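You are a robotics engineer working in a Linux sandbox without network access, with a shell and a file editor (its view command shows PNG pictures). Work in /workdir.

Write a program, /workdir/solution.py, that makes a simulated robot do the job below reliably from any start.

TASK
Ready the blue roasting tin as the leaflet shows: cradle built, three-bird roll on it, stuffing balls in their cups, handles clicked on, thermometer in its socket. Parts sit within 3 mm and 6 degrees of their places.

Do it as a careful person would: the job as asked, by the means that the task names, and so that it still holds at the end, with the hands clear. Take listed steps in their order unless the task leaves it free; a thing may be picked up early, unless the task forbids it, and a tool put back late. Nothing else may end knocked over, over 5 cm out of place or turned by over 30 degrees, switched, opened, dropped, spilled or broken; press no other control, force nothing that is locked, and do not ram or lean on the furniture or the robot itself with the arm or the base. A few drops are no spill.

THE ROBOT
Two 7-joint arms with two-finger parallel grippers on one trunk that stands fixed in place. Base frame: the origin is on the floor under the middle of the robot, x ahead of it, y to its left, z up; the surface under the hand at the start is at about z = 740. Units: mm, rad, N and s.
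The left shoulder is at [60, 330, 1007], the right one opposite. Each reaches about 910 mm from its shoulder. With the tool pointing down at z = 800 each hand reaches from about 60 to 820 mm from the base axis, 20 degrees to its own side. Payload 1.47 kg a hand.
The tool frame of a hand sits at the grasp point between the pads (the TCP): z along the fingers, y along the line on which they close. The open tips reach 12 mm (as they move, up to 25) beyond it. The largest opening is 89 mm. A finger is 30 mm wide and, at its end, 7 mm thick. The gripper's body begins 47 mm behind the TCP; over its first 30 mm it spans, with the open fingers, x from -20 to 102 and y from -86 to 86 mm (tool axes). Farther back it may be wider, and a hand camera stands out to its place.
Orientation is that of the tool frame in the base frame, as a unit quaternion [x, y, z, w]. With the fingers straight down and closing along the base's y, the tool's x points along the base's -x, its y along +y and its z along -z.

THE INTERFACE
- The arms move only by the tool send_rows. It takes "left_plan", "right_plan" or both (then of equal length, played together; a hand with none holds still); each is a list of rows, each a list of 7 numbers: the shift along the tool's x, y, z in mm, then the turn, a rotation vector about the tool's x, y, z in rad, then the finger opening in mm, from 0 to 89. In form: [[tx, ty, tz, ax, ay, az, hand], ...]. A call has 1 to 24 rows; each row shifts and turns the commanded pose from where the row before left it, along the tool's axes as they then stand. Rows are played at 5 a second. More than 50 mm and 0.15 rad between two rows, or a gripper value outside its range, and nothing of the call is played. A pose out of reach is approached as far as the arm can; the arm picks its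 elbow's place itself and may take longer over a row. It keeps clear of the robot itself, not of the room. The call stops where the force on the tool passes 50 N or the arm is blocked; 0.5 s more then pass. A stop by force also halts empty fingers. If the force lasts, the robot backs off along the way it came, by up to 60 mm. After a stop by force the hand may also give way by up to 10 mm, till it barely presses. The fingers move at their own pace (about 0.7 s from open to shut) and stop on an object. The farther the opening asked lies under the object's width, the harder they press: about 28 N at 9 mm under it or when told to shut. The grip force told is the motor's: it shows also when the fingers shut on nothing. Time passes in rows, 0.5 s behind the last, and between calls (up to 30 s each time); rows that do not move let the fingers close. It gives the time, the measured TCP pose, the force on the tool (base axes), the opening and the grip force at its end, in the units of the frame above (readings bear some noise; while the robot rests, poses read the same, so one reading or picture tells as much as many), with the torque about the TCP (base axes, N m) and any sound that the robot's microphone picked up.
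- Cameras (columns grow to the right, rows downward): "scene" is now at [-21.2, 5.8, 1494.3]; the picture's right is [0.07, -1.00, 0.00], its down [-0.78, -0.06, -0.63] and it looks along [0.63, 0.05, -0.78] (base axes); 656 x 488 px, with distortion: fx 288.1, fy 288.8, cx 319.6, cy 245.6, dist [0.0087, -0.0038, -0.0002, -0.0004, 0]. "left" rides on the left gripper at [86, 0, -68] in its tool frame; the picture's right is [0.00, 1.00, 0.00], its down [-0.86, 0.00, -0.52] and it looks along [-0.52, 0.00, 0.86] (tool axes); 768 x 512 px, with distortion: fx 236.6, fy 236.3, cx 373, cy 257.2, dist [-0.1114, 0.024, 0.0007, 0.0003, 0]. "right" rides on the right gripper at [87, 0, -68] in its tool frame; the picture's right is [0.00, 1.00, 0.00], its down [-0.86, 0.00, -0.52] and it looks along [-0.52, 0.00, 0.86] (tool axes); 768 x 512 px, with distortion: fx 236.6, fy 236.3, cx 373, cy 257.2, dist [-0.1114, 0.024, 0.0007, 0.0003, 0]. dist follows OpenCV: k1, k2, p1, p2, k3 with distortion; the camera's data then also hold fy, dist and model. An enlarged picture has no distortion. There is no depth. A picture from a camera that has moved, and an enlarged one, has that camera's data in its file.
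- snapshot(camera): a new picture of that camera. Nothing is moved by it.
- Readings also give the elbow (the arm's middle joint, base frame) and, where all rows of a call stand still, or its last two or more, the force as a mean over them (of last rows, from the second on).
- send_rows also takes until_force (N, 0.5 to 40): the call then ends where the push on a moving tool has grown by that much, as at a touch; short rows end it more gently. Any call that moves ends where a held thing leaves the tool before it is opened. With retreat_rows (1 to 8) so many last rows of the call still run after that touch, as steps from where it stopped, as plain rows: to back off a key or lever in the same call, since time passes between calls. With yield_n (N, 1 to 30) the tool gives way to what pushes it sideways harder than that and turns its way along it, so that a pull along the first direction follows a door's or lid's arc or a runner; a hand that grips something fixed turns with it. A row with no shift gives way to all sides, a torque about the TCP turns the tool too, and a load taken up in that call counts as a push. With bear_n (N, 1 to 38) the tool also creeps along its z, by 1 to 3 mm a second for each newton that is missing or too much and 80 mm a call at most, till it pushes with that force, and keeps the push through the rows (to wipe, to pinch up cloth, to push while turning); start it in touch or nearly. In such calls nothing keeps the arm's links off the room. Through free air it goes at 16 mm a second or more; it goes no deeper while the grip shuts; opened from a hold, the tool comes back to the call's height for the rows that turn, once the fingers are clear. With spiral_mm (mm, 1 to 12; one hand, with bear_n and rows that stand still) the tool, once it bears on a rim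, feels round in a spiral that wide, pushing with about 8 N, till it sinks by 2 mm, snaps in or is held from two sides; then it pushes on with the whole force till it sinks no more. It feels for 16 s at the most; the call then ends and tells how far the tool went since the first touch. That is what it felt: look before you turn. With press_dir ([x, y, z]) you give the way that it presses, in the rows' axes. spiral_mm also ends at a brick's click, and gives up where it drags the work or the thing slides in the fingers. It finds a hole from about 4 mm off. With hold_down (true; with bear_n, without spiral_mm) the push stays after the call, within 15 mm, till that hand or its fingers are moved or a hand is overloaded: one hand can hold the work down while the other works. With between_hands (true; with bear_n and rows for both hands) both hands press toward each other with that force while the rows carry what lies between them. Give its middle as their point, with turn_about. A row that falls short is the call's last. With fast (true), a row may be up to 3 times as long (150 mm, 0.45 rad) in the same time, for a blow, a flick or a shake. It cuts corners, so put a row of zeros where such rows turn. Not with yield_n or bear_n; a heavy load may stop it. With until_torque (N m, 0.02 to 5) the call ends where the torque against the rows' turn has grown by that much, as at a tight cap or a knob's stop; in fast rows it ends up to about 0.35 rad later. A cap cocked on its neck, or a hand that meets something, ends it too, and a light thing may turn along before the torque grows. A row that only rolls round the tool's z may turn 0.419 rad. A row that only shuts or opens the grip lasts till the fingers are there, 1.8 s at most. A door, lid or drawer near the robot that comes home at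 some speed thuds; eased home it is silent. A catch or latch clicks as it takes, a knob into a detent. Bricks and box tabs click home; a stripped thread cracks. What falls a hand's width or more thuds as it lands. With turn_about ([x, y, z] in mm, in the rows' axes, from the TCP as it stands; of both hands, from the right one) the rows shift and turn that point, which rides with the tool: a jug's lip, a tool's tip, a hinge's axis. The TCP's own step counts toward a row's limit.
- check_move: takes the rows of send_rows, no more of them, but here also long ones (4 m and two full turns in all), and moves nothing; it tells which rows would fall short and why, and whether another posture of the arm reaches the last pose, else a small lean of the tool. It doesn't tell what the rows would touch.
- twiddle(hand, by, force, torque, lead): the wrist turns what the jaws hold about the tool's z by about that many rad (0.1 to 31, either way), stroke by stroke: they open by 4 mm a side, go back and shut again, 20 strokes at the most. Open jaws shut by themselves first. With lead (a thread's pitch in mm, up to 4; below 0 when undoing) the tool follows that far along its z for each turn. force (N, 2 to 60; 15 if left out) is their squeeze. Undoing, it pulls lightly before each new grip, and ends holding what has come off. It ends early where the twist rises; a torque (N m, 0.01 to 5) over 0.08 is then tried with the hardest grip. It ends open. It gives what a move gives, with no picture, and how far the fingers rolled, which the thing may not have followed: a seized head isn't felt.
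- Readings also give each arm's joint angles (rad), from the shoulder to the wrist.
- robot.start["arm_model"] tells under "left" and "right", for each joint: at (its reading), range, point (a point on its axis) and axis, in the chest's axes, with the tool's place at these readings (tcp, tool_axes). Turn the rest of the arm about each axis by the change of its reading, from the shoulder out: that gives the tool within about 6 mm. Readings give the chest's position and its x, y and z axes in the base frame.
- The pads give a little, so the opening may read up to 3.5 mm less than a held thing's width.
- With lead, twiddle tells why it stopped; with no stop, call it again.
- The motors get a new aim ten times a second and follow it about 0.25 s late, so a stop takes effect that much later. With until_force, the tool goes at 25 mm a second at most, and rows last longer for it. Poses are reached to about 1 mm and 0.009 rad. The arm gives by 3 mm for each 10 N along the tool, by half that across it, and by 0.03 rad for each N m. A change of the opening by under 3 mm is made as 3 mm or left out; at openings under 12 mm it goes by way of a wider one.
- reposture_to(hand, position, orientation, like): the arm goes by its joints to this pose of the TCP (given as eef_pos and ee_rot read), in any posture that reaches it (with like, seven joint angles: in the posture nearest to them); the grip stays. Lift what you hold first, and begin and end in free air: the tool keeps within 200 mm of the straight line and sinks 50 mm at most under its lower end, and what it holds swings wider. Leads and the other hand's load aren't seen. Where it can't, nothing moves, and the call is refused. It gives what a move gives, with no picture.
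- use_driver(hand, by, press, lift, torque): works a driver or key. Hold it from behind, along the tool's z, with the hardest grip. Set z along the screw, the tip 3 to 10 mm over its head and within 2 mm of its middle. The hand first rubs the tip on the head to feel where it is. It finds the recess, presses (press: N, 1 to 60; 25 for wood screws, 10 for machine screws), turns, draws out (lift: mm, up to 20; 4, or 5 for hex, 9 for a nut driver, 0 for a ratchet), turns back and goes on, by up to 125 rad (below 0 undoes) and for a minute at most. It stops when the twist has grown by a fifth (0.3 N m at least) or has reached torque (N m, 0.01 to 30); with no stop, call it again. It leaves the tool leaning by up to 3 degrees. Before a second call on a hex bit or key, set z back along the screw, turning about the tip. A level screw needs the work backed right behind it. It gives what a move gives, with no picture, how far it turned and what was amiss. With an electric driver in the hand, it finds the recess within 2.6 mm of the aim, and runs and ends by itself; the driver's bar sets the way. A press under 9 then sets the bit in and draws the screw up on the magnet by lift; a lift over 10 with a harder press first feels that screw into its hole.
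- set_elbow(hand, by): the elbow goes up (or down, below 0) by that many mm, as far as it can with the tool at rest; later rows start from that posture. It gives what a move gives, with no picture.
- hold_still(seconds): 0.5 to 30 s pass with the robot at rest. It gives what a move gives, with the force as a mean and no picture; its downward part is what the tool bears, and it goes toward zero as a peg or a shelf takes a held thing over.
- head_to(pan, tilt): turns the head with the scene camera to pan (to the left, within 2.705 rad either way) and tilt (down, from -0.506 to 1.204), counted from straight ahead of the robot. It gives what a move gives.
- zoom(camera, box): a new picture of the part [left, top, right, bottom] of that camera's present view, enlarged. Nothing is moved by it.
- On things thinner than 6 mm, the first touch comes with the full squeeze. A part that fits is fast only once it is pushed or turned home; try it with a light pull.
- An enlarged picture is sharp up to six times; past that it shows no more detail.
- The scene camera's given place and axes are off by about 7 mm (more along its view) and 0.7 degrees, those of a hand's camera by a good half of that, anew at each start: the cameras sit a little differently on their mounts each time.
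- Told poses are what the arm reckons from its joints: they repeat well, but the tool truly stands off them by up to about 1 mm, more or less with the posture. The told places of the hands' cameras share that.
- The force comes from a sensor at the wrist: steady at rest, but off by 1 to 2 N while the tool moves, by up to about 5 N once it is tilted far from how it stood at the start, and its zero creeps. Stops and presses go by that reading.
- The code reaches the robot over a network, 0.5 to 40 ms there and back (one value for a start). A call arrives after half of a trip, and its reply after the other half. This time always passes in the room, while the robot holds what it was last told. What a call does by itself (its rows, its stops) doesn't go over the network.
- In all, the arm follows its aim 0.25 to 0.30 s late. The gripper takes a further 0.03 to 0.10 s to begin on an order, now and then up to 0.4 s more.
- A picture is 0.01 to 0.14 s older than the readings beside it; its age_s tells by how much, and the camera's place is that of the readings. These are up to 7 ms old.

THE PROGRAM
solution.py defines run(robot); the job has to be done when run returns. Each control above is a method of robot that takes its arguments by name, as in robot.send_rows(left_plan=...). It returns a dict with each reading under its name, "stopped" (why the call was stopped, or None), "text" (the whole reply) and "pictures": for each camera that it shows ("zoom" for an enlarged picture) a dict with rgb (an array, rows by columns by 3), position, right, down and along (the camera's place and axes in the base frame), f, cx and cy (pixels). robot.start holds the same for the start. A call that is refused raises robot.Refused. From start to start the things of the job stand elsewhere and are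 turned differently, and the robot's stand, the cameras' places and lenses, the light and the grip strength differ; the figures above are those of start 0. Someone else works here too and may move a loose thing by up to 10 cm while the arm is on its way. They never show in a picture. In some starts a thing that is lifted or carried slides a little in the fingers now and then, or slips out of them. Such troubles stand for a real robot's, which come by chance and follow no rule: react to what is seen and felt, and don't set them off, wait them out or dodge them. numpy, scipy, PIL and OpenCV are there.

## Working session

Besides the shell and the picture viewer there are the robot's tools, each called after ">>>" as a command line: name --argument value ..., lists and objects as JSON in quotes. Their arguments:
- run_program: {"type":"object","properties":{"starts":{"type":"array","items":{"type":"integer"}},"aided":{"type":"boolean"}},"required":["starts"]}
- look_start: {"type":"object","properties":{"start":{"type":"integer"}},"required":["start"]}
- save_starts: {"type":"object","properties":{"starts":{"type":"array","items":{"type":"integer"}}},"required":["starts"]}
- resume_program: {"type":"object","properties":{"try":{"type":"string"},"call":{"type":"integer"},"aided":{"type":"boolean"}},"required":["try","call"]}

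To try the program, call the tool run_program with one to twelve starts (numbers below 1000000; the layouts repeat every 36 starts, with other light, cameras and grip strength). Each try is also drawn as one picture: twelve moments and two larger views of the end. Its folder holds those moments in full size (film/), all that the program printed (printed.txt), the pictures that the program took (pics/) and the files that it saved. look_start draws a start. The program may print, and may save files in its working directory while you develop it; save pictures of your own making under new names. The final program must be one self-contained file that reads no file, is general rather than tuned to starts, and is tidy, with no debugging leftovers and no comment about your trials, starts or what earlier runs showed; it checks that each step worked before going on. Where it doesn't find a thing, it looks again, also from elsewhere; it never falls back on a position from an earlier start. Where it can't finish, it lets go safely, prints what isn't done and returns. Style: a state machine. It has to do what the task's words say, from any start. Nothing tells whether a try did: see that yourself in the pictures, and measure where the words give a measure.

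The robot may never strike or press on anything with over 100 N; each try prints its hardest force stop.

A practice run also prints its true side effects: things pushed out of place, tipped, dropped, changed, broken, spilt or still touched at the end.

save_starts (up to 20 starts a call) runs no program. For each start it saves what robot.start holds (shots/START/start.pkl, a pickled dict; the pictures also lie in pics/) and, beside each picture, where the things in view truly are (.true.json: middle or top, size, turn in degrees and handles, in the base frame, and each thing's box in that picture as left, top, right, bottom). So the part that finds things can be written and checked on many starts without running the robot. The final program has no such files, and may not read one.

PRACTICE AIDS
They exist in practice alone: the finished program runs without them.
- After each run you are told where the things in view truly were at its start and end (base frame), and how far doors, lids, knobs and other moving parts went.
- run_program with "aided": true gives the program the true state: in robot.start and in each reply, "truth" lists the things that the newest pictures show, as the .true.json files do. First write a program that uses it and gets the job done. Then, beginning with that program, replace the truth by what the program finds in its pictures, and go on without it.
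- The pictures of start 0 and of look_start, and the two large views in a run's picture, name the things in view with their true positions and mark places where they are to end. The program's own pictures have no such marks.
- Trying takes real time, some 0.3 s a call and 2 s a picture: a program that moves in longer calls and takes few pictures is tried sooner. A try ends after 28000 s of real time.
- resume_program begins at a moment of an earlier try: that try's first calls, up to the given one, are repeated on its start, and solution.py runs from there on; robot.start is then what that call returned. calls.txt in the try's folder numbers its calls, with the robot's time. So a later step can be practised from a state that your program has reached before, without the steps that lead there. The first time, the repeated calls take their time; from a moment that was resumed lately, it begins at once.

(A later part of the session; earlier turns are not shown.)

>>> run_program --starts '[69,71,36,37,40,49,59,64,56,70]'

```text
start 69: the program ran to its end; ended at 1175 s after 713 calls; force stops 0; side effects: none; picture: runs/064_start69/film.png
truly, at the start (base frame, mm): blue roasting tin middle [565.0, 110.0, 758.0], turned -90.0 degrees; cradle frame middle [358.0, 228.0, 791.0], turned -79.0 degrees; cradle frame middle [368.0, 181.0, 791.0], turned -79.0 degrees; cradle rod middle [603.0, 410.0, 759.0], turned -85.0 degrees; cradle rod middle [634.0, 413.0, 759.0], turned -85.0 degrees; cradle rod middle [666.0, 415.0, 759.0], turned -85.0 degrees; cradle rod middle [698.0, 418.0, 759.0], turned -85.0 degrees; cradle rod middle [730.0, 421.0, 759.0], turned -85.0 degrees; three-bird roll middle [629.0, -190.0, 772.0], turned -90.0 degrees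; stuffing ball middle [351.0, -3.0, 755.0], turned 107.0 degrees; stuffing ball middle [726.0, -259.0, 755.0], turned 42.0 degrees; stuffing ball middle [489.0, -187.0, 759.0], turned 87.0 degrees; stuffing ball middle [522.0, -90.0, 760.0], turned -59.0 degrees; stuffing ball middle [365.0, -208.0, 755.0], turned -156.0 degrees; stuffing ball middle [717.0, -101.0, 755.0], turned 84.0 degrees; stuffing ball middle [489.0, -237.0, 759.0], turned 80.0 degrees
truly, at the end (base frame, mm): blue roasting tin middle [565.0, 110.0, 758.0], turned -90.0 degrees; cradle frame middle [564.0, 15.0, 787.0], turned -90.0 degrees; cradle frame middle [565.0, 205.0, 787.0], turned -90.0 degrees; cradle rod middle [564.0, 110.0, 770.0], turned 90.0 degrees; cradle rod middle [586.0, 111.0, 780.0], turned 90.0 degrees; cradle rod middle [543.0, 110.0, 780.0], turned 90.0 degrees; cradle rod middle [606.0, 110.0, 786.0], turned 89.0 degrees; cradle rod middle [523.0, 110.0, 786.0], turned 90.0 degrees; three-bird roll middle [564.0, 110.0, 803.0], turned -90.0 degrees; stuffing ball middle [650.0, 142.0, 759.0], turned 152.0 degrees; stuffing ball middle [651.0, 77.0, 759.0], turned 50.0 degrees; stuffing ball middle [480.0, 143.0, 759.0], turned 50.0 degrees; stuffing ball middle [650.0, 209.0, 759.0], turned 30.0 degrees; stuffing ball middle [479.0, 77.0, 759.0], turned -172.0 degrees; stuffing ball middle [477.0, 11.0, 759.0], turned 83.0 degrees; stuffing ball middle [479.0, 208.0, 759.0], turned 72.0 degrees
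slid rod [ 2.4  0.  -0.5  0.  -2.6  0. ]
slid rod [ 1.9 -0.  -0.1 -0.  -1.3  0. ]
slid rod [ 1.3  0.  -1.1  0.  -1.2  0. ]
slid roll [ 0.5 -0.  -0.8 -0.  -0.4  0. ]
slid handle [ 1.1 -0.   0.4 -0.  -3.5 -0. ]
slid handle [ 0.7 -0.   0.  -0.  -0.4 -0. ]

start 71: the program ran to its end; ended at 831 s after 492 calls; force stops 0; side effects: roast roll broken; picture: runs/064_start71/film.png
truly, at the start (base frame, mm): blue roasting tin middle [543.0, 227.0, 758.0], turned -175.0 degrees; cradle frame middle [524.0, 448.0, 791.0], turned -89.0 degrees; cradle frame middle [525.0, 400.0, 791.0], turned -89.0 degrees; cradle rod middle [662.0, 523.0, 759.0], turned -99.0 degrees; cradle rod middle [693.0, 518.0, 759.0], turned -99.0 degrees; cradle rod middle [725.0, 514.0, 759.0], turned -99.0 degrees; cradle rod middle [757.0, 509.0, 759.0], turned -99.0 degrees; cradle rod middle [788.0, 504.0, 759.0], turned -99.0 degrees; three-bird roll middle [694.0, -85.0, 772.0], turned -86.0 degrees; stuffing ball middle [558.0, -70.0, 759.0], turned -156.0 degrees; stuffing ball middle [368.0, 32.0, 755.0], turned -89.0 degrees; stuffing ball middle [882.0, -36.0, 755.0], turned -38.0 degrees; stuffing ball middle [540.0, -140.0, 759.0], turned -171.0 degrees; stuffing ball middle [764.0, 225.0, 755.0], turned -93.0 degrees; stuffing ball middle [401.0, -186.0, 755.0], turned -66.0 degrees; stuffing ball middle [859.0, -95.0, 755.0], turned -29.0 degrees
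truly, at the end (base frame, mm): blue roasting tin middle [543.0, 227.0, 758.0], turned -175.0 degrees; cradle frame middle [449.0, 219.0, 787.0], turned -175.0 degrees; cradle frame middle [638.0, 237.0, 787.0], turned -175.0 degrees; cradle rod middle [543.0, 227.0, 770.0], turned -175.0 degrees; cradle rod middle [545.0, 206.0, 780.0], turned -175.0 degrees; cradle rod middle [541.0, 250.0, 780.0], turned -175.0 degrees; cradle rod middle [547.0, 187.0, 786.0], turned -175.0 degrees; cradle rod middle [539.0, 270.0, 786.0], turned -175.0 degrees; three-bird roll middle [497.0, -280.0, 765.0], turned -89.0 degrees; stuffing ball middle [558.0, -70.0, 759.0], turned -156.0 degrees; stuffing ball middle [368.0, 32.0, 755.0], turned -89.0 degrees; stuffing ball middle [882.0, -36.0, 755.0], turned -38.0 degrees; stuffing ball middle [540.0, -140.0, 759.0], turned -171.0 degrees; stuffing ball middle [764.0, 225.0, 755.0], turned -93.0 degrees; stuffing ball middle [401.0, -186.0, 755.0], turned -66.0 degrees; stuffing ball middle [859.0, -95.0, 755.0], turned -29.0 degrees
setback in LIFT the roll didn't come up
LOST roll [689. -85. 876.] 276
put back roll
slid roll [-3.   0.   2.  -0.   4.2 -0. ]
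slid roll [-0.6  0.   2.  -0.   1.1 -0. ]
setback in CHECK the roll doesn't sit right
slid roll [-2.6  0.   1.6  0.   4.5 -0. ]
slid roll [ 3.5 -0.   7.4  0.1 -8.6 -0. ]
setback in CARRY the arm was stopped on its way
LOST roll [315. 298. 917.] 409
setback in CHOOSE a roll is not in sight
slid roll [-0.6 -0.   2.3  0.   4.4  0. ]
slid roll [-1.3 -0.   2.4  0.   0.   0. ]
setback in LIFT the roll didn't come up
LOST roll [ 464. -279.  866.] 489
Stopped because the roll didn't come up. Not in place: 1 x roll, 8 x ball, 2 x handle, 1 x thermometer

start 36: the program ran to its end; ended at 1256 s after 739 calls; force stops 0; side effects: none; picture: runs/064_start36/film.png
truly, at the start (base frame, mm): blue roasting tin middle [665.0, 60.0, 758.0], turned -90.0 degrees; cradle frame middle [574.0, 318.0, 791.0], turned -95.0 degrees; cradle frame middle [570.0, 270.0, 791.0], turned -95.0 degrees; cradle rod middle [710.0, 375.0, 759.0], turned -95.0 degrees; cradle rod middle [742.0, 372.0, 759.0], turned -95.0 degrees; cradle rod middle [774.0, 370.0, 759.0], turned -95.0 degrees; cradle rod middle [805.0, 367.0, 759.0], turned -95.0 degrees; cradle rod middle [837.0, 365.0, 759.0], turned -95.0 degrees; three-bird roll middle [734.0, -254.0, 772.0], turned -90.0 degrees; stuffing ball middle [621.0, -170.0, 759.0], turned 67.0 degrees; stuffing ball middle [471.0, -71.0, 755.0], turned -67.0 degrees; stuffing ball middle [434.0, -275.0, 755.0], turned 153.0 degrees; stuffing ball middle [603.0, -287.0, 759.0], turned -13.0 degrees; stuffing ball middle [508.0, -317.0, 755.0], turned 102.0 degrees; stuffing ball middle [846.0, -225.0, 755.0], turned -126.0 degrees; stuffing ball middle [453.0, -191.0, 755.0], turned -87.0 degrees
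truly, at the end (base frame, mm): blue roasting tin middle [665.0, 60.0, 758.0], turned -90.0 degrees; cradle frame middle [665.0, 155.0, 787.0], turned -90.0 degrees; cradle frame middle [665.0, -35.0, 787.0], turned -90.0 degrees; cradle rod middle [643.0, 61.0, 780.0], turned 90.0 degrees; cradle rod middle [687.0, 60.0, 780.0], turned 90.0 degrees; cradle rod middle [666.0, 60.0, 770.0], turned 90.0 degrees; cradle rod middle [707.0, 61.0, 786.0], turned 90.0 degrees; cradle rod middle [623.0, 62.0, 786.0], turned 90.0 degrees; three-bird roll middle [665.0, 60.0, 803.0], turned -90.0 degrees; stuffing ball middle [750.0, -39.0, 759.0], turned 69.0 degrees; stuffing ball middle [753.0, 29.0, 759.0], turned 37.0 degrees; stuffing ball middle [750.0, 159.0, 759.0], turned -178.0 degrees; stuffing ball middle [580.0, 28.0, 759.0], turned -29.0 degrees; stuffing ball middle [579.0, -39.0, 759.0], turned 110.0 degrees; stuffing ball middle [579.0, 162.0, 759.0], turned -140.0 degrees; stuffing ball middle [751.0, 93.0, 759.0], turned -28.0 degrees
setback in LIFT the rod didn't come up
LOST rod [742. 375. 867.] 159
slid handle [ 0.5 -0.   1.8  0.   0.1 -0. ]
slid thermometer [-0.8 -0.   5.6 -0.   0.  -0. ]

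start 37: the program ran to its end; ended at 1166 s after 713 calls; force stops 0; side effects: none; picture: runs/064_start37/film.png
truly, at the start (base frame, mm): blue roasting tin middle [434.0, 189.0, 758.0], turned -12.0 degrees; cradle frame middle [498.0, 417.0, 791.0], turned -82.0 degrees; cradle frame middle [504.0, 370.0, 791.0], turned -82.0 degrees; cradle rod middle [610.0, 471.0, 759.0], turned -96.0 degrees; cradle rod middle [642.0, 468.0, 759.0], turned -96.0 degrees; cradle rod middle [674.0, 465.0, 759.0], turned -96.0 degrees; cradle rod middle [706.0, 462.0, 759.0], turned -96.0 degrees; cradle rod middle [738.0, 459.0, 759.0], turned -96.0 degrees; three-bird roll middle [629.0, -140.0, 772.0], turned -90.0 degrees; stuffing ball middle [786.0, -183.0, 755.0], turned -148.0 degrees; stuffing ball middle [544.0, -127.0, 759.0], turned 73.0 degrees; stuffing ball middle [373.0, -216.0, 755.0], turned -140.0 degrees; stuffing ball middle [489.0, -175.0, 759.0], turned -142.0 degrees; stuffing ball middle [376.0, -47.0, 755.0], turned 86.0 degrees; stuffing ball middle [658.0, 39.0, 755.0], turned 41.0 degrees; stuffing ball middle [347.0, -139.0, 755.0], turned 57.0 degrees
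truly, at the end (base frame, mm): blue roasting tin middle [434.0, 189.0, 758.0], turned -12.0 degrees; cradle frame middle [341.0, 208.0, 787.0], turned 168.0 degrees; cradle frame middle [527.0, 170.0, 787.0], turned 168.0 degrees; cradle rod middle [433.0, 190.0, 770.0], turned 168.0 degrees; cradle rod middle [429.0, 167.0, 780.0], turned 168.0 degrees; cradle rod middle [439.0, 210.0, 780.0], turned 168.0 degrees; cradle rod middle [425.0, 148.0, 786.0], turned 169.0 degrees; cradle rod middle [443.0, 230.0, 786.0], turned 168.0 degrees; three-bird roll middle [434.0, 189.0, 803.0], turned -12.0 degrees; stuffing ball middle [356.0, 293.0, 759.0], turned -2.0 degrees; stuffing ball middle [548.0, 254.0, 759.0], turned 16.0 degrees; stuffing ball middle [419.0, 279.0, 759.0], turned -1.0 degrees; stuffing ball middle [484.0, 268.0, 759.0], turned 78.0 degrees; stuffing ball middle [449.0, 99.0, 759.0], turned 29.0 degrees; stuffing ball middle [514.0, 85.0, 759.0], turned -30.0 degrees; stuffing ball middle [385.0, 112.0, 759.0], turned 14.0 degrees
slid rod [ 2.7  0.   0.7  0.  -2.3  0. ]
slid roll [ 1.  -0.   0.4 -0.  -1.4  0. ]

start 40: the program ran to its end; ended at 1196 s after 713 calls; force stops 0; side effects: none; picture: runs/064_start40/film.png
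truly, at the start (base frame, mm): blue roasting tin middle [565.0, 60.0, 758.0], turned -90.0 degrees; cradle frame middle [458.0, 315.0, 791.0], turned -81.0 degrees; cradle frame middle [465.0, 268.0, 791.0], turned -81.0 degrees; cradle rod middle [614.0, 341.0, 759.0], turned -91.0 degrees; cradle rod middle [646.0, 341.0, 759.0], turned -91.0 degrees; cradle rod middle [678.0, 340.0, 759.0], turned -91.0 degrees; cradle rod middle [710.0, 339.0, 759.0], turned -91.0 degrees; cradle rod middle [742.0, 338.0, 759.0], turned -91.0 degrees; three-bird roll middle [629.0, -240.0, 772.0], turned -90.0 degrees; stuffing ball middle [809.0, -201.0, 755.0], turned -102.0 degrees; stuffing ball middle [557.0, -267.0, 759.0], turned 166.0 degrees; stuffing ball middle [755.0, -225.0, 755.0], turned 174.0 degrees; stuffing ball middle [304.0, -179.0, 755.0], turned -61.0 degrees; stuffing ball middle [364.0, -35.0, 755.0], turned -128.0 degrees; stuffing ball middle [332.0, -279.0, 755.0], turned 176.0 degrees; stuffing ball middle [470.0, -338.0, 760.0], turned -66.0 degrees
truly, at the end (base frame, mm): blue roasting tin middle [565.0, 60.0, 758.0], turned -90.0 degrees; cradle frame middle [565.0, -36.0, 787.0], turned -90.0 degrees; cradle frame middle [564.0, 154.0, 787.0], turned -90.0 degrees; cradle rod middle [565.0, 60.0, 770.0], turned 90.0 degrees; cradle rod middle [586.0, 59.0, 780.0], turned 90.0 degrees; cradle rod middle [543.0, 61.0, 780.0], turned 90.0 degrees; cradle rod middle [607.0, 60.0, 786.0], turned 90.0 degrees; cradle rod middle [523.0, 60.0, 786.0], turned 90.0 degrees; three-bird roll middle [564.0, 60.0, 803.0], turned -90.0 degrees; stuffing ball middle [480.0, 159.0, 759.0], turned -116.0 degrees; stuffing ball middle [650.0, 27.0, 759.0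], turned 166.0 degrees; stuffing ball middle [650.0, 93.0, 759.0], turned 159.0 degrees; stuffing ball middle [651.0, -40.0, 759.0], turned -91.0 degrees; stuffing ball middle [649.0, 158.0, 759.0], turned -83.0 degrees; stuffing ball middle [478.0, 93.0, 759.0], turned -95.0 degrees; stuffing ball middle [478.0, -40.0, 759.0], turned -13.0 degrees
slid rod [ 0.8 -0.  -1.5 -0.  -0.5  0. ]
slid handle [-0.4 -0.  -1.8 -0.  -2.9  0. ]
setback in AIM the arm was stopped on its way
slid thermometer [-0.3 -0.   0.2 -0.   2.1  0. ]

start 49: the program ran to its end; ended at 1395 s after 861 calls; force stops 0; side effects: none; picture: runs/064_start49/film.png
truly, at the start (base frame, mm): blue roasting tin middle [565.0, 60.0, 758.0], turned -90.0 degrees; cradle frame middle [458.0, 300.0, 791.0], turned -83.0 degrees; cradle frame middle [463.0, 253.0, 791.0], turned -83.0 degrees; cradle rod middle [616.0, 357.0, 759.0], turned -86.0 degrees; cradle rod middle [648.0, 360.0, 759.0], turned -86.0 degrees; cradle rod middle [680.0, 362.0, 759.0], turned -86.0 degrees; cradle rod middle [712.0, 365.0, 759.0], turned -86.0 degrees; cradle rod middle [744.0, 367.0, 759.0], turned -86.0 degrees; three-bird roll middle [629.0, -240.0, 772.0], turned -90.0 degrees; stuffing ball middle [337.0, 23.0, 755.0], turned -23.0 degrees; stuffing ball middle [331.0, -167.0, 755.0], turned -143.0 degrees; stuffing ball middle [764.0, -179.0, 755.0], turned -116.0 degrees; stuffing ball middle [321.0, -324.0, 755.0], turned -126.0 degrees; stuffing ball middle [513.0, -319.0, 759.0], turned -97.0 degrees; stuffing ball middle [405.0, -7.0, 755.0], turned 62.0 degrees; stuffing ball middle [719.0, -269.0, 755.0], turned -25.0 degrees
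truly, at the end (base frame, mm): blue roasting tin middle [565.0, 60.0, 758.0], turned -90.0 degrees; cradle frame middle [565.0, -35.0, 787.0], turned -90.0 degrees; cradle frame middle [566.0, 156.0, 787.0], turned -90.0 degrees; cradle rod middle [566.0, 62.0, 770.0], turned -90.0 degrees; cradle rod middle [587.0, 60.0, 780.0], turned -90.0 degrees; cradle rod middle [543.0, 60.0, 780.0], turned -90.0 degrees; cradle rod middle [607.0, 60.0, 786.0], turned -90.0 degrees; cradle rod middle [524.0, 61.0, 786.0], turned -90.0 degrees; three-bird roll middle [565.0, 60.0, 803.0], turned -90.0 degrees; stuffing ball middle [480.0, 28.0, 759.0], turned 22.0 degrees; stuffing ball middle [479.0, -39.0, 759.0], turned -173.0 degrees; stuffing ball middle [649.0, 93.0, 759.0], turned -132.0 degrees; stuffing ball middle [481.0, 158.0, 759.0], turned 45.0 degrees; stuffing ball middle [649.0, -39.0, 759.0], turned -97.0 degrees; stuffing ball middle [651.0, 158.0, 759.0], turned 107.0 degrees; stuffing ball middle [652.0, 27.0, 759.0], turned -25.0 degrees
slid rod [ 2.1  0.  -0.4  0.  -1.7 -0. ]
slid handle [-2.3  0.1  5.2  0.2 11.5 -0.1]
slid handle [ 0.3 -0.  -0.6  0.   2.1 -0. ]
setback in GRASP the fingers missed the handle
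setback in CARRY the handle isn't where it was in the fingers
setback in GRASP the handle isn't where it was
setback in GRASP the handle isn't where it was
setback in SEAT the handle doesn't find its way in
Stopped because the handle doesn't find its way in. Not in place: 1 x handle, 1 x thermometer

start 59: the program ran to its end; ended at 1148 s after 695 calls; force stops 0; side effects: none; picture: runs/064_start59/film.png
truly, at the start (base frame, mm): blue roasting tin middle [413.0, 124.0, 758.0], turned 8.0 degrees; cradle frame middle [482.0, 351.0, 791.0], turned -85.0 degrees; cradle frame middle [487.0, 303.0, 791.0], turned -85.0 degrees; cradle rod middle [590.0, 404.0, 759.0], turned -83.0 degrees; cradle rod middle [622.0, 408.0, 759.0], turned -83.0 degrees; cradle rod middle [653.0, 411.0, 759.0], turned -83.0 degrees; cradle rod middle [685.0, 415.0, 759.0], turned -83.0 degrees; cradle rod middle [717.0, 418.0, 759.0], turned -83.0 degrees; three-bird roll middle [629.0, -190.0, 772.0], turned -90.0 degrees; stuffing ball middle [614.0, 12.0, 755.0], turned -166.0 degrees; stuffing ball middle [721.0, -72.0, 755.0], turned 97.0 degrees; stuffing ball middle [539.0, -167.0, 759.0], turned 110.0 degrees; stuffing ball middle [555.0, -105.0, 759.0], turned -4.0 degrees; stuffing ball middle [785.0, -158.0, 755.0], turned -168.0 degrees; stuffing ball middle [413.0, -275.0, 755.0], turned -86.0 degrees; stuffing ball middle [402.0, -157.0, 755.0], turned 167.0 degrees
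truly, at the end (base frame, mm): blue roasting tin middle [413.0, 124.0, 758.0], turned 8.0 degrees; cradle frame middle [507.0, 138.0, 787.0], turned -171.0 degrees; cradle frame middle [319.0, 110.0, 787.0], turned -172.0 degrees; cradle rod middle [414.0, 124.0, 770.0], turned -171.0 degrees; cradle rod middle [415.0, 102.0, 780.0], turned -172.0 degrees; cradle rod middle [410.0, 146.0, 780.0], turned -172.0 degrees; cradle rod middle [420.0, 82.0, 786.0], turned -172.0 degrees; cradle rod middle [406.0, 165.0, 786.0], turned -171.0 degrees; three-bird roll middle [414.0, 124.0, 803.0], turned -172.0 degrees; stuffing ball middle [523.0, 53.0, 759.0], turned -98.0 degrees; stuffing ball middle [327.0, 25.0, 759.0], turned 135.0 degrees; stuffing ball middle [459.0, 45.0, 759.0], turned -167.0 degrees; stuffing ball middle [497.0, 224.0, 759.0], turned 5.0 degrees; stuffing ball middle [302.0, 194.0, 759.0], turned 5.0 degrees; stuffing ball middle [367.0, 205.0, 759.0], turned -4.0 degrees; stuffing ball middle [393.0, 35.0, 759.0], turned 145.0 degrees
slid rod [ 1.6 -0.   0.2 -0.  -1.   0. ]
slid rod [ 1.8 -0.   0.2 -0.  -2.1  0. ]
slid roll [-0.2 -0.   1.3 -0.  -1.  -0. ]

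start 64: the program ran to its end; ended at 1096 s after 662 calls; force stops 0; side effects: none; picture: runs/064_start64/film.png
truly, at the start (base frame, mm): blue roasting tin middle [565.0, 60.0, 758.0], turned -90.0 degrees; cradle frame middle [491.0, 327.0, 791.0], turned -86.0 degrees; cradle frame middle [494.0, 279.0, 791.0], turned -86.0 degrees; cradle rod middle [583.0, 401.0, 759.0], turned -92.0 degrees; cradle rod middle [615.0, 400.0, 759.0], turned -92.0 degrees; cradle rod middle [647.0, 399.0, 759.0], turned -92.0 degrees; cradle rod middle [679.0, 398.0, 759.0], turned -92.0 degrees; cradle rod middle [711.0, 397.0, 759.0], turned -92.0 degrees; three-bird roll middle [629.0, -240.0, 772.0], turned -90.0 degrees; stuffing ball middle [357.0, 58.0, 755.0], turned 99.0 degrees; stuffing ball middle [389.0, -259.0, 755.0], turned -179.0 degrees; stuffing ball middle [744.0, -186.0, 755.0], turned 129.0 degrees; stuffing ball middle [531.0, -312.0, 759.0], turned 111.0 degrees; stuffing ball middle [364.0, -328.0, 755.0], turned 35.0 degrees; stuffing ball middle [823.0, -153.0, 755.0], turned 0.0 degrees; stuffing ball middle [338.0, -111.0, 755.0], turned 157.0 degrees
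truly, at the end (base frame, mm): blue roasting tin middle [565.0, 60.0, 758.0], turned -90.0 degrees; cradle frame middle [566.0, -35.0, 787.0], turned -90.0 degrees; cradle frame middle [565.0, 155.0, 787.0], turned -90.0 degrees; cradle rod middle [524.0, 60.0, 786.0], turned -90.0 degrees; cradle rod middle [607.0, 61.0, 786.0], turned 90.0 degrees; cradle rod middle [543.0, 61.0, 780.0], turned 90.0 degrees; cradle rod middle [565.0, 59.0, 770.0], turned 91.0 degrees; cradle rod middle [587.0, 61.0, 780.0], turned 90.0 degrees; three-bird roll middle [565.0, 60.0, 803.0], turned -90.0 degrees; stuffing ball middle [651.0, 159.0, 759.0], turned 143.0 degrees; stuffing ball middle [479.0, -39.0, 759.0], turned 166.0 degrees; stuffing ball middle [649.0, 94.0, 759.0], turned 113.0 degrees; stuffing ball middle [650.0, 27.0, 759.0], turned 110.0 degrees; stuffing ball middle [479.0, 94.0, 759.0], turned 36.0 degrees; stuffing ball middle [480.0, 160.0, 759.0], turned -15.0 degrees; stuffing ball middle [479.0, 28.0, 759.0], turned -144.0 degrees

start 56: the program ran to its end; ended at 1410 s after 778 calls; force stops 0; side effects: none; picture: runs/064_start56/film.png
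truly, at the start (base frame, mm): blue roasting tin middle [565.0, 60.0, 758.0], turned -90.0 degrees; cradle frame middle [519.0, 365.0, 791.0], turned -86.0 degrees; cradle frame middle [523.0, 318.0, 791.0], turned -86.0 degrees; cradle rod middle [623.0, 336.0, 759.0], turned -91.0 degrees; cradle rod middle [655.0, 335.0, 759.0], turned -91.0 degrees; cradle rod middle [687.0, 334.0, 759.0], turned -91.0 degrees; cradle rod middle [719.0, 334.0, 759.0], turned -91.0 degrees; cradle rod middle [751.0, 333.0, 759.0], turned -91.0 degrees; three-bird roll middle [630.0, -250.0, 772.0], turned -93.0 degrees; stuffing ball middle [380.0, -124.0, 755.0], turned -29.0 degrees; stuffing ball middle [351.0, -295.0, 755.0], turned 150.0 degrees; stuffing ball middle [496.0, -214.0, 759.0], turned -85.0 degrees; stuffing ball middle [491.0, -324.0, 759.0], turned -132.0 degrees; stuffing ball middle [400.0, 79.0, 755.0], turned -160.0 degrees; stuffing ball middle [571.0, -152.0, 759.0], turned 85.0 degrees; stuffing ball middle [728.0, -114.0, 755.0], turned -95.0 degrees
truly, at the end (base frame, mm): blue roasting tin middle [565.0, 60.0, 758.0], turned -90.0 degrees; cradle frame middle [565.0, -35.0, 787.0], turned -90.0 degrees; cradle frame middle [565.0, 155.0, 787.0], turned -90.0 degrees; cradle rod middle [565.0, 60.0, 770.0], turned 90.0 degrees; cradle rod middle [587.0, 60.0, 780.0], turned 90.0 degrees; cradle rod middle [543.0, 60.0, 780.0], turned 90.0 degrees; cradle rod middle [607.0, 61.0, 786.0], turned 90.0 degrees; cradle rod middle [523.0, 60.0, 786.0], turned 90.0 degrees; three-bird roll middle [565.0, 60.0, 803.0], turned -90.0 degrees; stuffing ball middle [481.0, 159.0, 759.0], turned 99.0 degrees; stuffing ball middle [480.0, 93.0, 759.0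], turned 144.0 degrees; stuffing ball middle [650.0, -39.0, 759.0], turned -100.0 degrees; stuffing ball middle [478.0, 27.0, 759.0], turned 152.0 degrees; stuffing ball middle [650.0, 94.0, 759.0], turned -131.0 degrees; stuffing ball middle [650.0, 159.0, 759.0], turned 176.0 degrees; stuffing ball middle [478.0, -38.0, 759.0], turned -155.0 degrees

start 70: the program ran to its end; ended at 1517 s after 826 calls; force stops 0; side effects: none; picture: runs/064_start70/film.png
truly, at the start (base frame, mm): blue roasting tin middle [516.0, 86.0, 758.0], turned 4.0 degrees; cradle frame middle [474.0, 315.0, 791.0], turned -97.0 degrees; cradle frame middle [468.0, 268.0, 791.0], turned -97.0 degrees; cradle rod middle [652.0, 427.0, 759.0], turned -93.0 degrees; cradle rod middle [684.0, 426.0, 759.0], turned -93.0 degrees; cradle rod middle [716.0, 424.0, 759.0], turned -93.0 degrees; cradle rod middle [747.0, 423.0, 759.0], turned -93.0 degrees; cradle rod middle [779.0, 421.0, 759.0], turned -93.0 degrees; three-bird roll middle [679.0, -190.0, 772.0], turned -90.0 degrees; stuffing ball middle [407.0, -133.0, 755.0], turned 46.0 degrees; stuffing ball middle [419.0, -244.0, 755.0], turned -66.0 degrees; stuffing ball middle [715.0, 186.0, 755.0], turned -132.0 degrees; stuffing ball middle [597.0, -235.0, 759.0], turned 19.0 degrees; stuffing ball middle [850.0, -158.0, 755.0], turned 98.0 degrees; stuffing ball middle [713.0, 60.0, 755.0], turned -75.0 degrees; stuffing ball middle [827.0, -230.0, 755.0], turned -82.0 degrees
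truly, at the end (base frame, mm): blue roasting tin middle [516.0, 86.0, 758.0], turned 4.0 degrees; cradle frame middle [422.0, 80.0, 787.0], turned -176.0 degrees; cradle frame middle [611.0, 93.0, 787.0], turned -176.0 degrees; cradle rod middle [513.0, 128.0, 786.0], turned -176.0 degrees; cradle rod middle [514.0, 108.0, 780.0], turned -176.0 degrees; cradle rod middle [517.0, 87.0, 770.0], turned -176.0 degrees; cradle rod middle [517.0, 65.0, 780.0], turned -176.0 degrees; cradle rod middle [519.0, 45.0, 786.0], turned -176.0 degrees; three-bird roll middle [515.0, 86.0, 803.0], turned -176.0 degrees; stuffing ball middle [554.0, 4.0, 759.0], turned 109.0 degrees; stuffing ball middle [543.0, 173.0, 759.0], turned -92.0 degrees; stuffing ball middle [489.0, -1.0, 759.0], turned 127.0 degrees; stuffing ball middle [621.0, 7.0, 759.0], turned 97.0 degrees; stuffing ball middle [412.0, 165.0, 759.0], turned -90.0 degrees; stuffing ball middle [609.0, 179.0, 759.0], turned -146.0 degrees; stuffing ball middle [477.0, 170.0, 759.0], turned 3.0 degrees
setback in LIFT the rod didn't come up
LOST rod [778. 422. 864.] 212
setback in CARRY the arm was stopped on its way
LOST rod [648. 412. 916.] 243
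slid rod [ 2.9 -0.   0.3 -0.  -2.4  0. ]
setback in GRASP the handle isn't where it was
setback in CARRY the arm was stopped on its way
LOST handle [348. 104. 898.] 711
slid thermometer [ 0.5 -0.   1.9 -0.  -0.3  0. ]
```

```bash
cd /workdir; grep -n "move .* roll" runs/064_start71/log.txt | cut -c1-170; n=$(grep -n "move .* roll" runs/064_start71/log.txt | head -1 | cut -d: -f1); tail -n +$n runs/064_start71/log.txt | grep -v "zoom\|^play\|in view\|checkpoint" | sed 's/ q \[[^]]*\]//; s/ e \[[^]]*\]//' | cut -c1-190 | head -150
```

```text
744:move left roll (690.5 -85.2 785.2 yaw -86.8 z 0.341 0.019 -0.940) -> (543.1 227.0 817.1 yaw 5.4 z 0.000 -0.000 -1.000) True
848:move left roll (697.2 -81.6 785.1 yaw -88.2 z 0.266 -0.136 -0.954) -> (540.7 226.8 816.9 yaw 5.3 z 0.173 0.016 -0.985) True
895:move left roll (701.6 -82.3 786.8 yaw -88.1 z 0.266 -0.130 -0.955) -> (540.7 226.8 816.9 yaw 5.3 z 0.173 0.016 -0.985) True
1000:move left roll (543.0 230.1 813.0 yaw 5.7 z 0.145 0.015 -0.989) -> (540.9 226.9 816.9 yaw 5.4 z 0.173 0.016 -0.985) True
1086:move left roll (322.6 298.1 784.3 yaw -91.0 z -0.075 0.174 -0.982) -> (545.6 227.4 816.9 yaw 5.4 z -0.173 -0.016 -0.985) True
1252:move right roll (338.6 281.6 781.0 yaw 93.2 z 0.338 0.172 -0.925) -> (540.8 226.8 816.9 yaw 5.3 z 0.173 0.016 -0.985) True
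1340:move right roll (461.0 -279.3 778.5 yaw 90.0 z 0.002 0.003 -1.000) -> (544.0 223.2 816.6 yaw 5.4 z -0.024 0.258 -0.966) True
move left roll (690.5 -85.2 785.2 yaw -86.8 z 0.341 0.019 -0.940) -> (543.1 227.0 817.1 yaw 5.4 z 0.000 -0.000 -1.000) True
== AIM
    l t 447.7 [567.73  73.63 877.92] F [ 0.2 -0.5  0.1] M [0.08 0.03 0.03] gap 69.8 0.0  
    l t 450.1 [624.82 -88.55 834.79] F [ 0.  -0.6 -0.1] M [0.1  0.01 0.04] gap 69.8 0.1  
    l t 452.0 [666.72 -86.15 849.49] F [ 0.2 -0.6  0.3] M [0.1  0.05 0.03] gap 69.8 0.0  
  fit roll (693.9 -85.7 773.3 yaw 93.9 z 0.001 -0.016 1.000) moved [-0.71  1.24  1.    0.   -0.93  0.69] proof 0.71
  fit roll (694.0 -85.7 773.3 yaw 93.9 z 0.001 -0.018 1.000) moved [-0.68  1.22  0.99  0.   -1.01  0.7 ] proof 0.71
== GRASP
    l t 454.5 [678.62 -87.15 815.08] F [ 0.1 -0.4  0. ] M [0.07 0.03 0.03] gap 69.8 0.0  
  fit roll (694.1 -86.1 773.3 yaw 93.7 z 0.001 -0.016 1.000) moved [-0.46 -0.12  0.   -0.    0.   -0.25] proof 0.72
    l t 457.6 [689.63 -85.45 785.18] F [ 0.2 -0.7  0.3] M [0.12 0.05 0.06] gap 69.8 0.0  
    l t 459.1 [689.33 -85.65 786.28] F [1.6 0.1 2.3] M [ 0.06 -0.09  0.03] gap 46.4 7.4  
    l t 459.9 [689.33 -85.65 786.08] F [2.  0.2 2.4] M [ 0.12 -0.11  0.04] gap 46.4 7.5  
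held [ 0.57  0.05 -0.13 -0.41  0.21  0.22]
  fit squashed roll (694.2 -84.5 771.4 yaw -86.3 z -0.341 -0.033 0.939) moved [-1.06 -0.64 -2.    0.   -0.39 -0.03] proof 0.73
  in hand [-0.58  0.55  1.86 -0.41  0.6   0.25]
== LIFT
    l t 462.5 [689.53 -85.75 836.38] F [ 0.  -0.5  0.2] M [0.09 0.03 0.04] gap 44.9 0.1 stopped in row 6 (left hand): the held thing left the tool; the commanded pose is now the measured one
    l t 463.3 [689.53 -85.75 836.38] F [ 0.2 -0.6  0.1] M [0.11 0.04 0.04] gap 44.9 0.0  
SETBACK the roll didn't come up
== RECOVER
    l t 465.8 [689.03 -85.45 876.68] F [ 0.3 -0.3  0.3] M [0.07 0.07 0.03] gap 44.9 0.0  
    l t 466.6 [689.03 -85.25 876.28] F [ 0.2 -0.3  0. ] M [0.07 0.04 0.03] gap 44.9 0.1  
LOST roll
== INSPECT
    l t 469.1 [654.12  62.73 895.82] F [ 0.1 -0.7 -0.2] M [0.13 0.02 0.03] gap 44.9 0.1  
    l t 471.7 [614.05 228.33 917.29] F [ 0.1 -0.8  0.1] M [0.13 0.02 0.02] gap 44.9 0.1  
    l t 473.8 [515.64 217.71 917.09] F [ 0.2 -0.6 -0.1] M [0.12 0.05 0.01] gap 44.9 0.2  
  fit tin (543.1 227.1 739.9 yaw -174.7 z -0.002 0.000 1.000) moved [ 0.   -0.05 -0.1   0.02  0.12 -0.06] proof 0.81
== CHOOSE
== SEARCH
    l t 477.2 [680.8  -35.22 930.63] F [ 0.  -0.3 -0.3] M [0.06 0.   0.02] gap 88.9 0.1  
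    l t 479.7 [648.85 -36.31 946.43] F [ 0.  -0.3  0. ] M [0.06 0.02 0.01] gap 88.9 0.0  
    l t 482.1 [616.79 -37.1  962.59] F [-0.3 -0.2  0.1] M [ 0.04 -0.02  0.02] gap 88.9 0.1  
    l t 484.6 [629.14 -66.92 946.43] F [ 0.3 -0.4  0.1] M [0.07 0.06 0.02] gap 88.9 0.0  
    l t 487.0 [641.44 -98.45 930.23] F [ 0.1 -0.4 -0.5] M [0.07 0.   0.03] gap 88.9 0.1  
searching [689.03 -85.25 740.  ] [95, 96, 97]
  fit ball (558.0 -70.3 757.6 yaw 0.0 z 0.000 0.000 1.000) moved [-1.46 -0.12 -1.71  0.    0.    0.  ] proof 1.0
  fit ball (557.9 -70.3 757.5 yaw 0.0 z 0.000 0.000 1.000) moved [-1.51 -0.11 -1.81  0.    0.    0.  ] proof 1.0
  fit ball (540.2 -141.0 758.0 yaw 0.0 z 0.000 0.000 1.000) moved [-1.84 -0.24 -1.29  0.    0.    0.  ] proof 1.0
  fit ball (540.1 -141.0 757.9 yaw 0.0 z 0.000 0.000 1.000) moved [-1.89 -0.26 -1.39  0.    0.    0.  ] proof 1.0
  fit ball (859.5 -94.7 754.9 yaw 0.0 z 0.000 0.000 1.000) moved [-1.11  0.17 -0.42  0.    0.    0.  ] proof 1.0
  fit ball (859.5 -94.7 754.9 yaw 0.0 z 0.000 0.000 1.000) moved [-1.1   0.17 -0.44  0.    0.    0.  ] proof 1.0
  fit ball (881.7 -35.5 755.6 yaw 0.0 z 0.000 0.000 1.000) moved [-1.89 -0.05  0.31  0.    0.    0.  ] proof 1.0
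  fit ball (881.6 -35.5 755.6 yaw 0.0 z 0.000 0.000 1.000) moved [-1.92 -0.05  0.35  0.    0.    0.  ] proof 1.0
strays roll [('(705.4 -83.1 770.9 yaw 94.4 z 0.001 -0.018 1.000)', 0.47), ('(703.8 -55.7 770.2 yaw 94.2 z -0.000 -0.016 1.000)', 0.36)]
== CHOOSE
== CONFIRM
    l t 499.4 [655.88 -84.29 923.47] F [ 0.3 -0.4 -0.2] M [0.08 0.04 0.02] gap 88.9 0.0  
    l t 502.0 [672.34 -68.76 914.27] F [ 0.1 -0.3  0. ] M [0.06 0.02 0.02] gap 88.9 0.0  
    l t 504.6 [686.8  -54.81 907.13] F [ 0.3 -0.7 -0.1] M [0.12 0.05 0.03] gap 88.9 0.1  
    l t 507.1 [659.95 -45.9  919.73] F [ 0.1 -0.4  0. ] M [0.08 0.03 0.01] gap 88.9 0.0  
    l t 509.4 [633.3  -36.09 932.99] F [-0.2 -0.8  0. ] M [ 0.15 -0.01  0.02] gap 88.9 0.1  
    l t 511.9 [653.54 -56.82 920.33] F [ 0.2 -0.6  0. ] M [0.11 0.05 0.02] gap 88.9 0.0  
    l t 514.3 [673.85 -78.15 907.43] F [ 0.1 -0.6 -0.4] M [0.09 0.01 0.04] gap 88.9 0.1  
searching [705.44 -83.07 770.93] [98, 99, 100] close roll
strays roll [('(700.8 -83.5 772.0 yaw 94.4 z 0.001 -0.018 1.000)', 0.5), ('(698.9 -57.1 769.5 yaw 94.4 z -0.002 0.030 1.000)', 0.37)]
== CHOOSE
== CONFIRM
== CHOOSE
move left roll (697.2 -81.6 785.1 yaw -88.2 z 0.266 -0.136 -0.954) -> (540.7 226.8 816.9 yaw 5.3 z 0.173 0.016 -0.985) True
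== AIM
    l t 525.5 [635.41 -75.25 840.44] F [ 0.  -0.7  0. ] M [0.12 0.   0.04] gap 71.0 0.0  
    l t 527.4 [679.31 -72.35 851.54] F [ 0.  -0.5 -0.1] M [0.09 0.01 0.03] gap 71.0 0.0  
  fit roll (705.2 -84.1 773.7 yaw 94.5 z 0.002 -0.025 1.000) moved [-0.87 -4.33  1.71 -0.   -0.39  0.05] proof 0.57
  fit roll (705.4 -84.2 774.5 yaw 94.3 z 0.002 -0.027 1.000) moved [-1.   -4.47  2.51  0.   -0.55 -0.15] proof 0.55
== GRASP
    l t 529.9 [693.31 -78.15 817.74] F [ 0.4 -0.5 -0.2] M [0.08 0.04 0.03] gap 71.0 0.1  
  fit roll (705.3 -84.3 773.7 yaw 94.3 z 0.002 -0.025 1.000) moved [-0.27 -0.05  0.   -0.    0.   -0.2 ] proof 0.64
    l t 532.9 [702.01 -82.15 786.64] F [ 0.  -0.5  0. ] M [0.09 0.01 0.04] gap 71.0 0.0  
    l t 534.1 [702.01 -82.55 787.34] F [-0.1 -0.6  1.3] M [ 0.06 -0.02  0.04] gap 46.4 4.7  
    l t 534.9 [701.91 -82.45 787.14] F [-0.2 -0.8  0.8] M [ 0.08 -0.03  0.04] gap 46.4 4.0  
    l t 536.2 [702.51 -81.15 786.64] F [-0.1 -0.7 -0.5] M [ 0.11 -0.02  0.03] gap 48.8 0.0  
    l t 538.1 [702.21 -81.65 787.24] F [-0.2 -0.1  0. ] M [0.09 0.01 0.01] gap 44.9 5.0  
    l t 538.9 [702.21 -81.65 787.24] F [-0.3 -0.9 -0.1] M [0.18 0.   0.04] gap 44.9 4.5  
held [ 0.56  0.75  0.3  -0.2   0.15  0.09]
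  fit squashed roll (706.1 -82.8 771.2 yaw -85.6 z -0.258 -0.040 0.965) moved [-1.19 -0.7  -2.65  0.   -0.17 -0.07] proof 0.53
  in hand [-1.11  0.65  2.71 -0.21  0.32  0.16]
== LIFT
    l t 540.6 [701.81 -82.05 814.74] F [ 0.1 -0.5 -4.6] M [0.07 0.03 0.02] gap 44.9 5.5 stopped in row 4 (left hand): the held thing left the tool; the commanded pose is now the measured one
PUT BACK
    l t 543.2 [702.61 -82.25 787.94] F [ 0.6 -1.1 -2.6] M [0.15 0.06 0.03] gap 44.9 5.4  
== RELEASE
    l t 544.2 [702.61 -82.05 788.94] F [ 0.3 -0.5 -0.2] M [0.08 0.04 0.01] gap 63.6 0.2  
    l t 545.8 [696.01 -78.65 812.04] F [ 0.1 -0.5 -0.1] M [0.09 0.03 0.03] gap 63.6 0.1  
    l t 547.6 [683.51 -73.45 855.24] F [-0.1 -0.8 -0.2] M [0.12 0.   0.05] gap 63.6 0.0  
== CHOOSE
move left roll (701.6 -82.3 786.8 yaw -88.1 z 0.266 -0.130 -0.955) -> (540.7 226.8 816.9 yaw 5.3 z 0.173 0.016 -0.985) True
== AIM
    l t 549.5 [639.51 -76.35 842.54] F [-0.3 -0.4 -0.2] M [ 0.08 -0.04  0.04] gap 71.0 0.0  
    l t 551.4 [683.31 -73.65 854.34] F [ 0.2 -1.  -0.1] M [0.15 0.04 0.04] gap 71.0 0.0  
  fit roll (709.2 -83.0 771.5 yaw 94.4 z 0.003 -0.038 0.999) moved [ 0.66 -4.03 -2.28  0.   -0.79 -0.12] proof 0.59
  fit roll (709.3 -82.8 771.3 yaw 94.3 z 0.004 -0.057 0.998) moved [ 0.93 -4.18 -2.52  0.   -1.85 -0.18] proof 0.59
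== GRASP
    l t 553.9 [697.31 -77.35 815.74] F [-0.1 -0.6 -0.5] M [ 0.1  -0.02  0.04] gap 71.0 0.0  
  fit roll (709.1 -82.8 771.5 yaw 93.9 z 0.003 -0.038 0.999) moved [ 0.24  0.05  0.    0.   -0.   -0.42] proof 0.67
    l t 556.9 [705.71 -81.35 784.94] F [ 0.1 -0.7 -0.1] M [0.12 0.01 0.03] gap 71.0 0.2  
    l t 558.1 [705.91 -81.35 785.44] F [ 0.3 -0.8  0.3] M [ 0.09 -0.01  0.03] gap 46.4 4.9  
    l t 558.9 [705.81 -81.35 785.24] F [ 0.1 -0.7 -0.1] M [ 0.08 -0.02  0.03] gap 46.4 3.8  
    l t 560.2 [705.41 -81.25 785.13] F [-0.8 -0.3  0. ] M [0.16 0.07 0.03] gap 48.8 12.2  
    l t 561.8 [705.51 -81.35 785.23] F [-0.3 -0.6 -0.1] M [0.12 0.02 0.04] gap 45.2 5.1  
    l t 562.5 [705.61 -81.35 785.23] F [-0.4 -0.7 -0.2] M [0.14 0.02 0.04] gap 45.2 5.2  
held [ 0.    0.21  0.61 -0.34  0.11  0.15]
  fit squashed roll (709.7 -82.5 771.1 yaw -85.9 z -0.256 -0.040 0.966) moved [-0.5   0.13 -0.47  0.   -0.97 -0.01] proof 0.57
  in hand [-0.8  -0.21  0.99 -0.34  1.08  0.16]
== LIFT
    l t 564.5 [705.11 -81.75 835.13] F [ 0.  -0.9 -4.6] M [0.13 0.01 0.04] gap 44.9 4.5  
  fit squashed roll (709.6 -81.4 818.7 yaw -87.0 z -0.260 0.033 0.965) moved [-1.55 -0.   -2.29 -0.   -4.2   0.  ] proof 0.73
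  in hand [-3.69 -0.21  3.07 -0.35  5.28  0.15]
  fit squashed roll (709.8 -81.5 818.3 yaw -87.1 z -0.260 0.039 0.965) moved [-1.43  0.   -2.8  -0.   -4.54  0.  ] proof 0.74
  in hand [-3.73 -0.2   3.59 -0.35  5.62  0.15]
  slid? [0.43 0.73 0.74]
SLID [-2.97  0.    2.03 -0.01  4.2  -0.03]
== CARRY
    l t 569.4 [623.26  72.97 900.96] F [ 0.3 -0.6 -4.4] M [0.1  0.07 0.03] gap 44.9 4.0  
    l t 573.4 [541.75 228.13 869.73] F [-0.3 -0.7 -3.9] M [ 0.13 -0.02  0.03] gap 44.9 4.0  
  fit tin (543.6 227.0 739.7 yaw -174.6 z -0.000 -0.000 1.000) moved [-0.48  0.11 -0.25 -0.02  0.02  0.03] proof 0.88
  fit squashed roll (541.4 226.6 850.6 yaw 5.4 z -0.050 0.080 0.996) moved [-0.08 -0.   -2.09 -0.   -1.14  0.  ] proof 0.75
  in hand [-4.22 -0.19  5.17 -0.35  6.43  0.15]
  fit squashed roll (541.4 226.6 850.5 yaw 5.4 z -0.051 0.080 0.996) moved [-0.09 -0.   -2.19 -0.   -1.16  0.  ] proof 0.75
  in hand [-4.24 -0.19  5.27 -0.35  6.44  0.15]
  slid? [0.66 0.75 0.75]
SLID [-0.59  0.01  2.03 -0.    1.14 -0.01]
== CARRY
    l t 575.1 [542.95 228.83 872.42] F [-0.2 -1.  -4. ] M [0.17 0.   0.02] gap 44.9 3.8  
  fit tin (543.3 227.2 739.7 yaw -174.6 z -0.001 -0.001 1.000) moved [-0.06 -0.22 -0.31 -0.02  0.06  0.04] proof 0.88
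  fit squashed roll (542.1 227.3 853.4 yaw 5.4 z -0.028 0.086 0.996) moved [-0.07  0.    0.01  0.    0.31 -0.  ] proof 0.72
  in hand [-4.22 -0.19  5.15 -0.35  6.12  0.15]
  fit squashed roll (541.6 227.3 854.0 yaw 5.3 z -0.012 0.087 0.996) moved [-0.54  0.    0.57  0.    1.27 -0.  ] proof 0.74
  in hand [-4.42 -0.2   4.54 -0.35  5.15  0.15]
  slid? [0.71 0.72 0.74]
== SEAT
    l t 577.2 [543.65 228.23 828.72] F [-0.2 -0.6 -4.3] M [0.1  0.   0.02] gap 44.9 3.3  
    l t 578.2 [543.65 228.33 829.12] F [ 0.1 -0.6 -4.2] M [0.11 0.03 0.02] gap 44.9 3.5  
    l t 579.2 [543.65 228.33 829.02] F [ 0.  -0.5 -4.2] M [0.1  0.01 0.02] gap 44.9 3.5  
    l t 580.2 [544.05 229.93 829.12] F [ 0.1 -0.7 -3.9] M [0.12 0.03 0.02] gap 44.9 3.8  
    l t 581.2 [543.55 228.23 829.02] F [ 0.  -0.7 -4.1] M [0.12 0.01 0.02] gap 44.9 3.9  
    l t 584.0 [544.65 228.43 821.32] F [ 0.4 -0.3 -2.9] M [0.06 0.06 0.03] gap 44.9 4.2 stopped in row 13 (left hand): the held thing left the tool; the commanded pose is now the measured on
seat height -0.49 error [ 0.78 -0.26]
== RELEASE
    l t 585.0 [544.75 228.43 821.52] F [-0.2 -0.5  0. ] M [ 0.09 -0.01  0.02] gap 63.6 0.0  
    l t 586.6 [542.25 230.13 846.22] F [-0.1 -0.8 -0.5] M [ 0.13 -0.01  0.03] gap 63.6 0.0  
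    l t 588.4 [537.85 233.63 891.42] F [ 0.1 -0.7 -0.3] M [0.13 0.02 0.02] gap 63.6 0.0  
== CHECK
    l t 590.3 [542.05 188.33 894.62] F [ 0.1 -0.4  0. ] M [0.07 0.03 0.02] gap 63.6 0.1  
  fit tin (543.2 227.2 739.9 yaw -174.6 z -0.000 0.000 1.000) moved [ 0.13 -0.13 -0.08  0.03  0.    0.02] proof 0.87
  fit roll (546.3 230.6 803.4 yaw -174.4 z 0.000 0.000 1.000) moved [-3.29 -3.16  0.    0.    0.    0.21] proof 0.5
  fit roll (545.0 230.3 799.5 yaw -174.3 z 0.028 0.003 1.000) moved [-1.99 -2.99 -3.92  0.   -1.62  0.37] proof 0.59
placed roll [-1.99 -2.99 -3.92  0.   -1.62  0.37]
SETBACK the roll doesn't sit right
```

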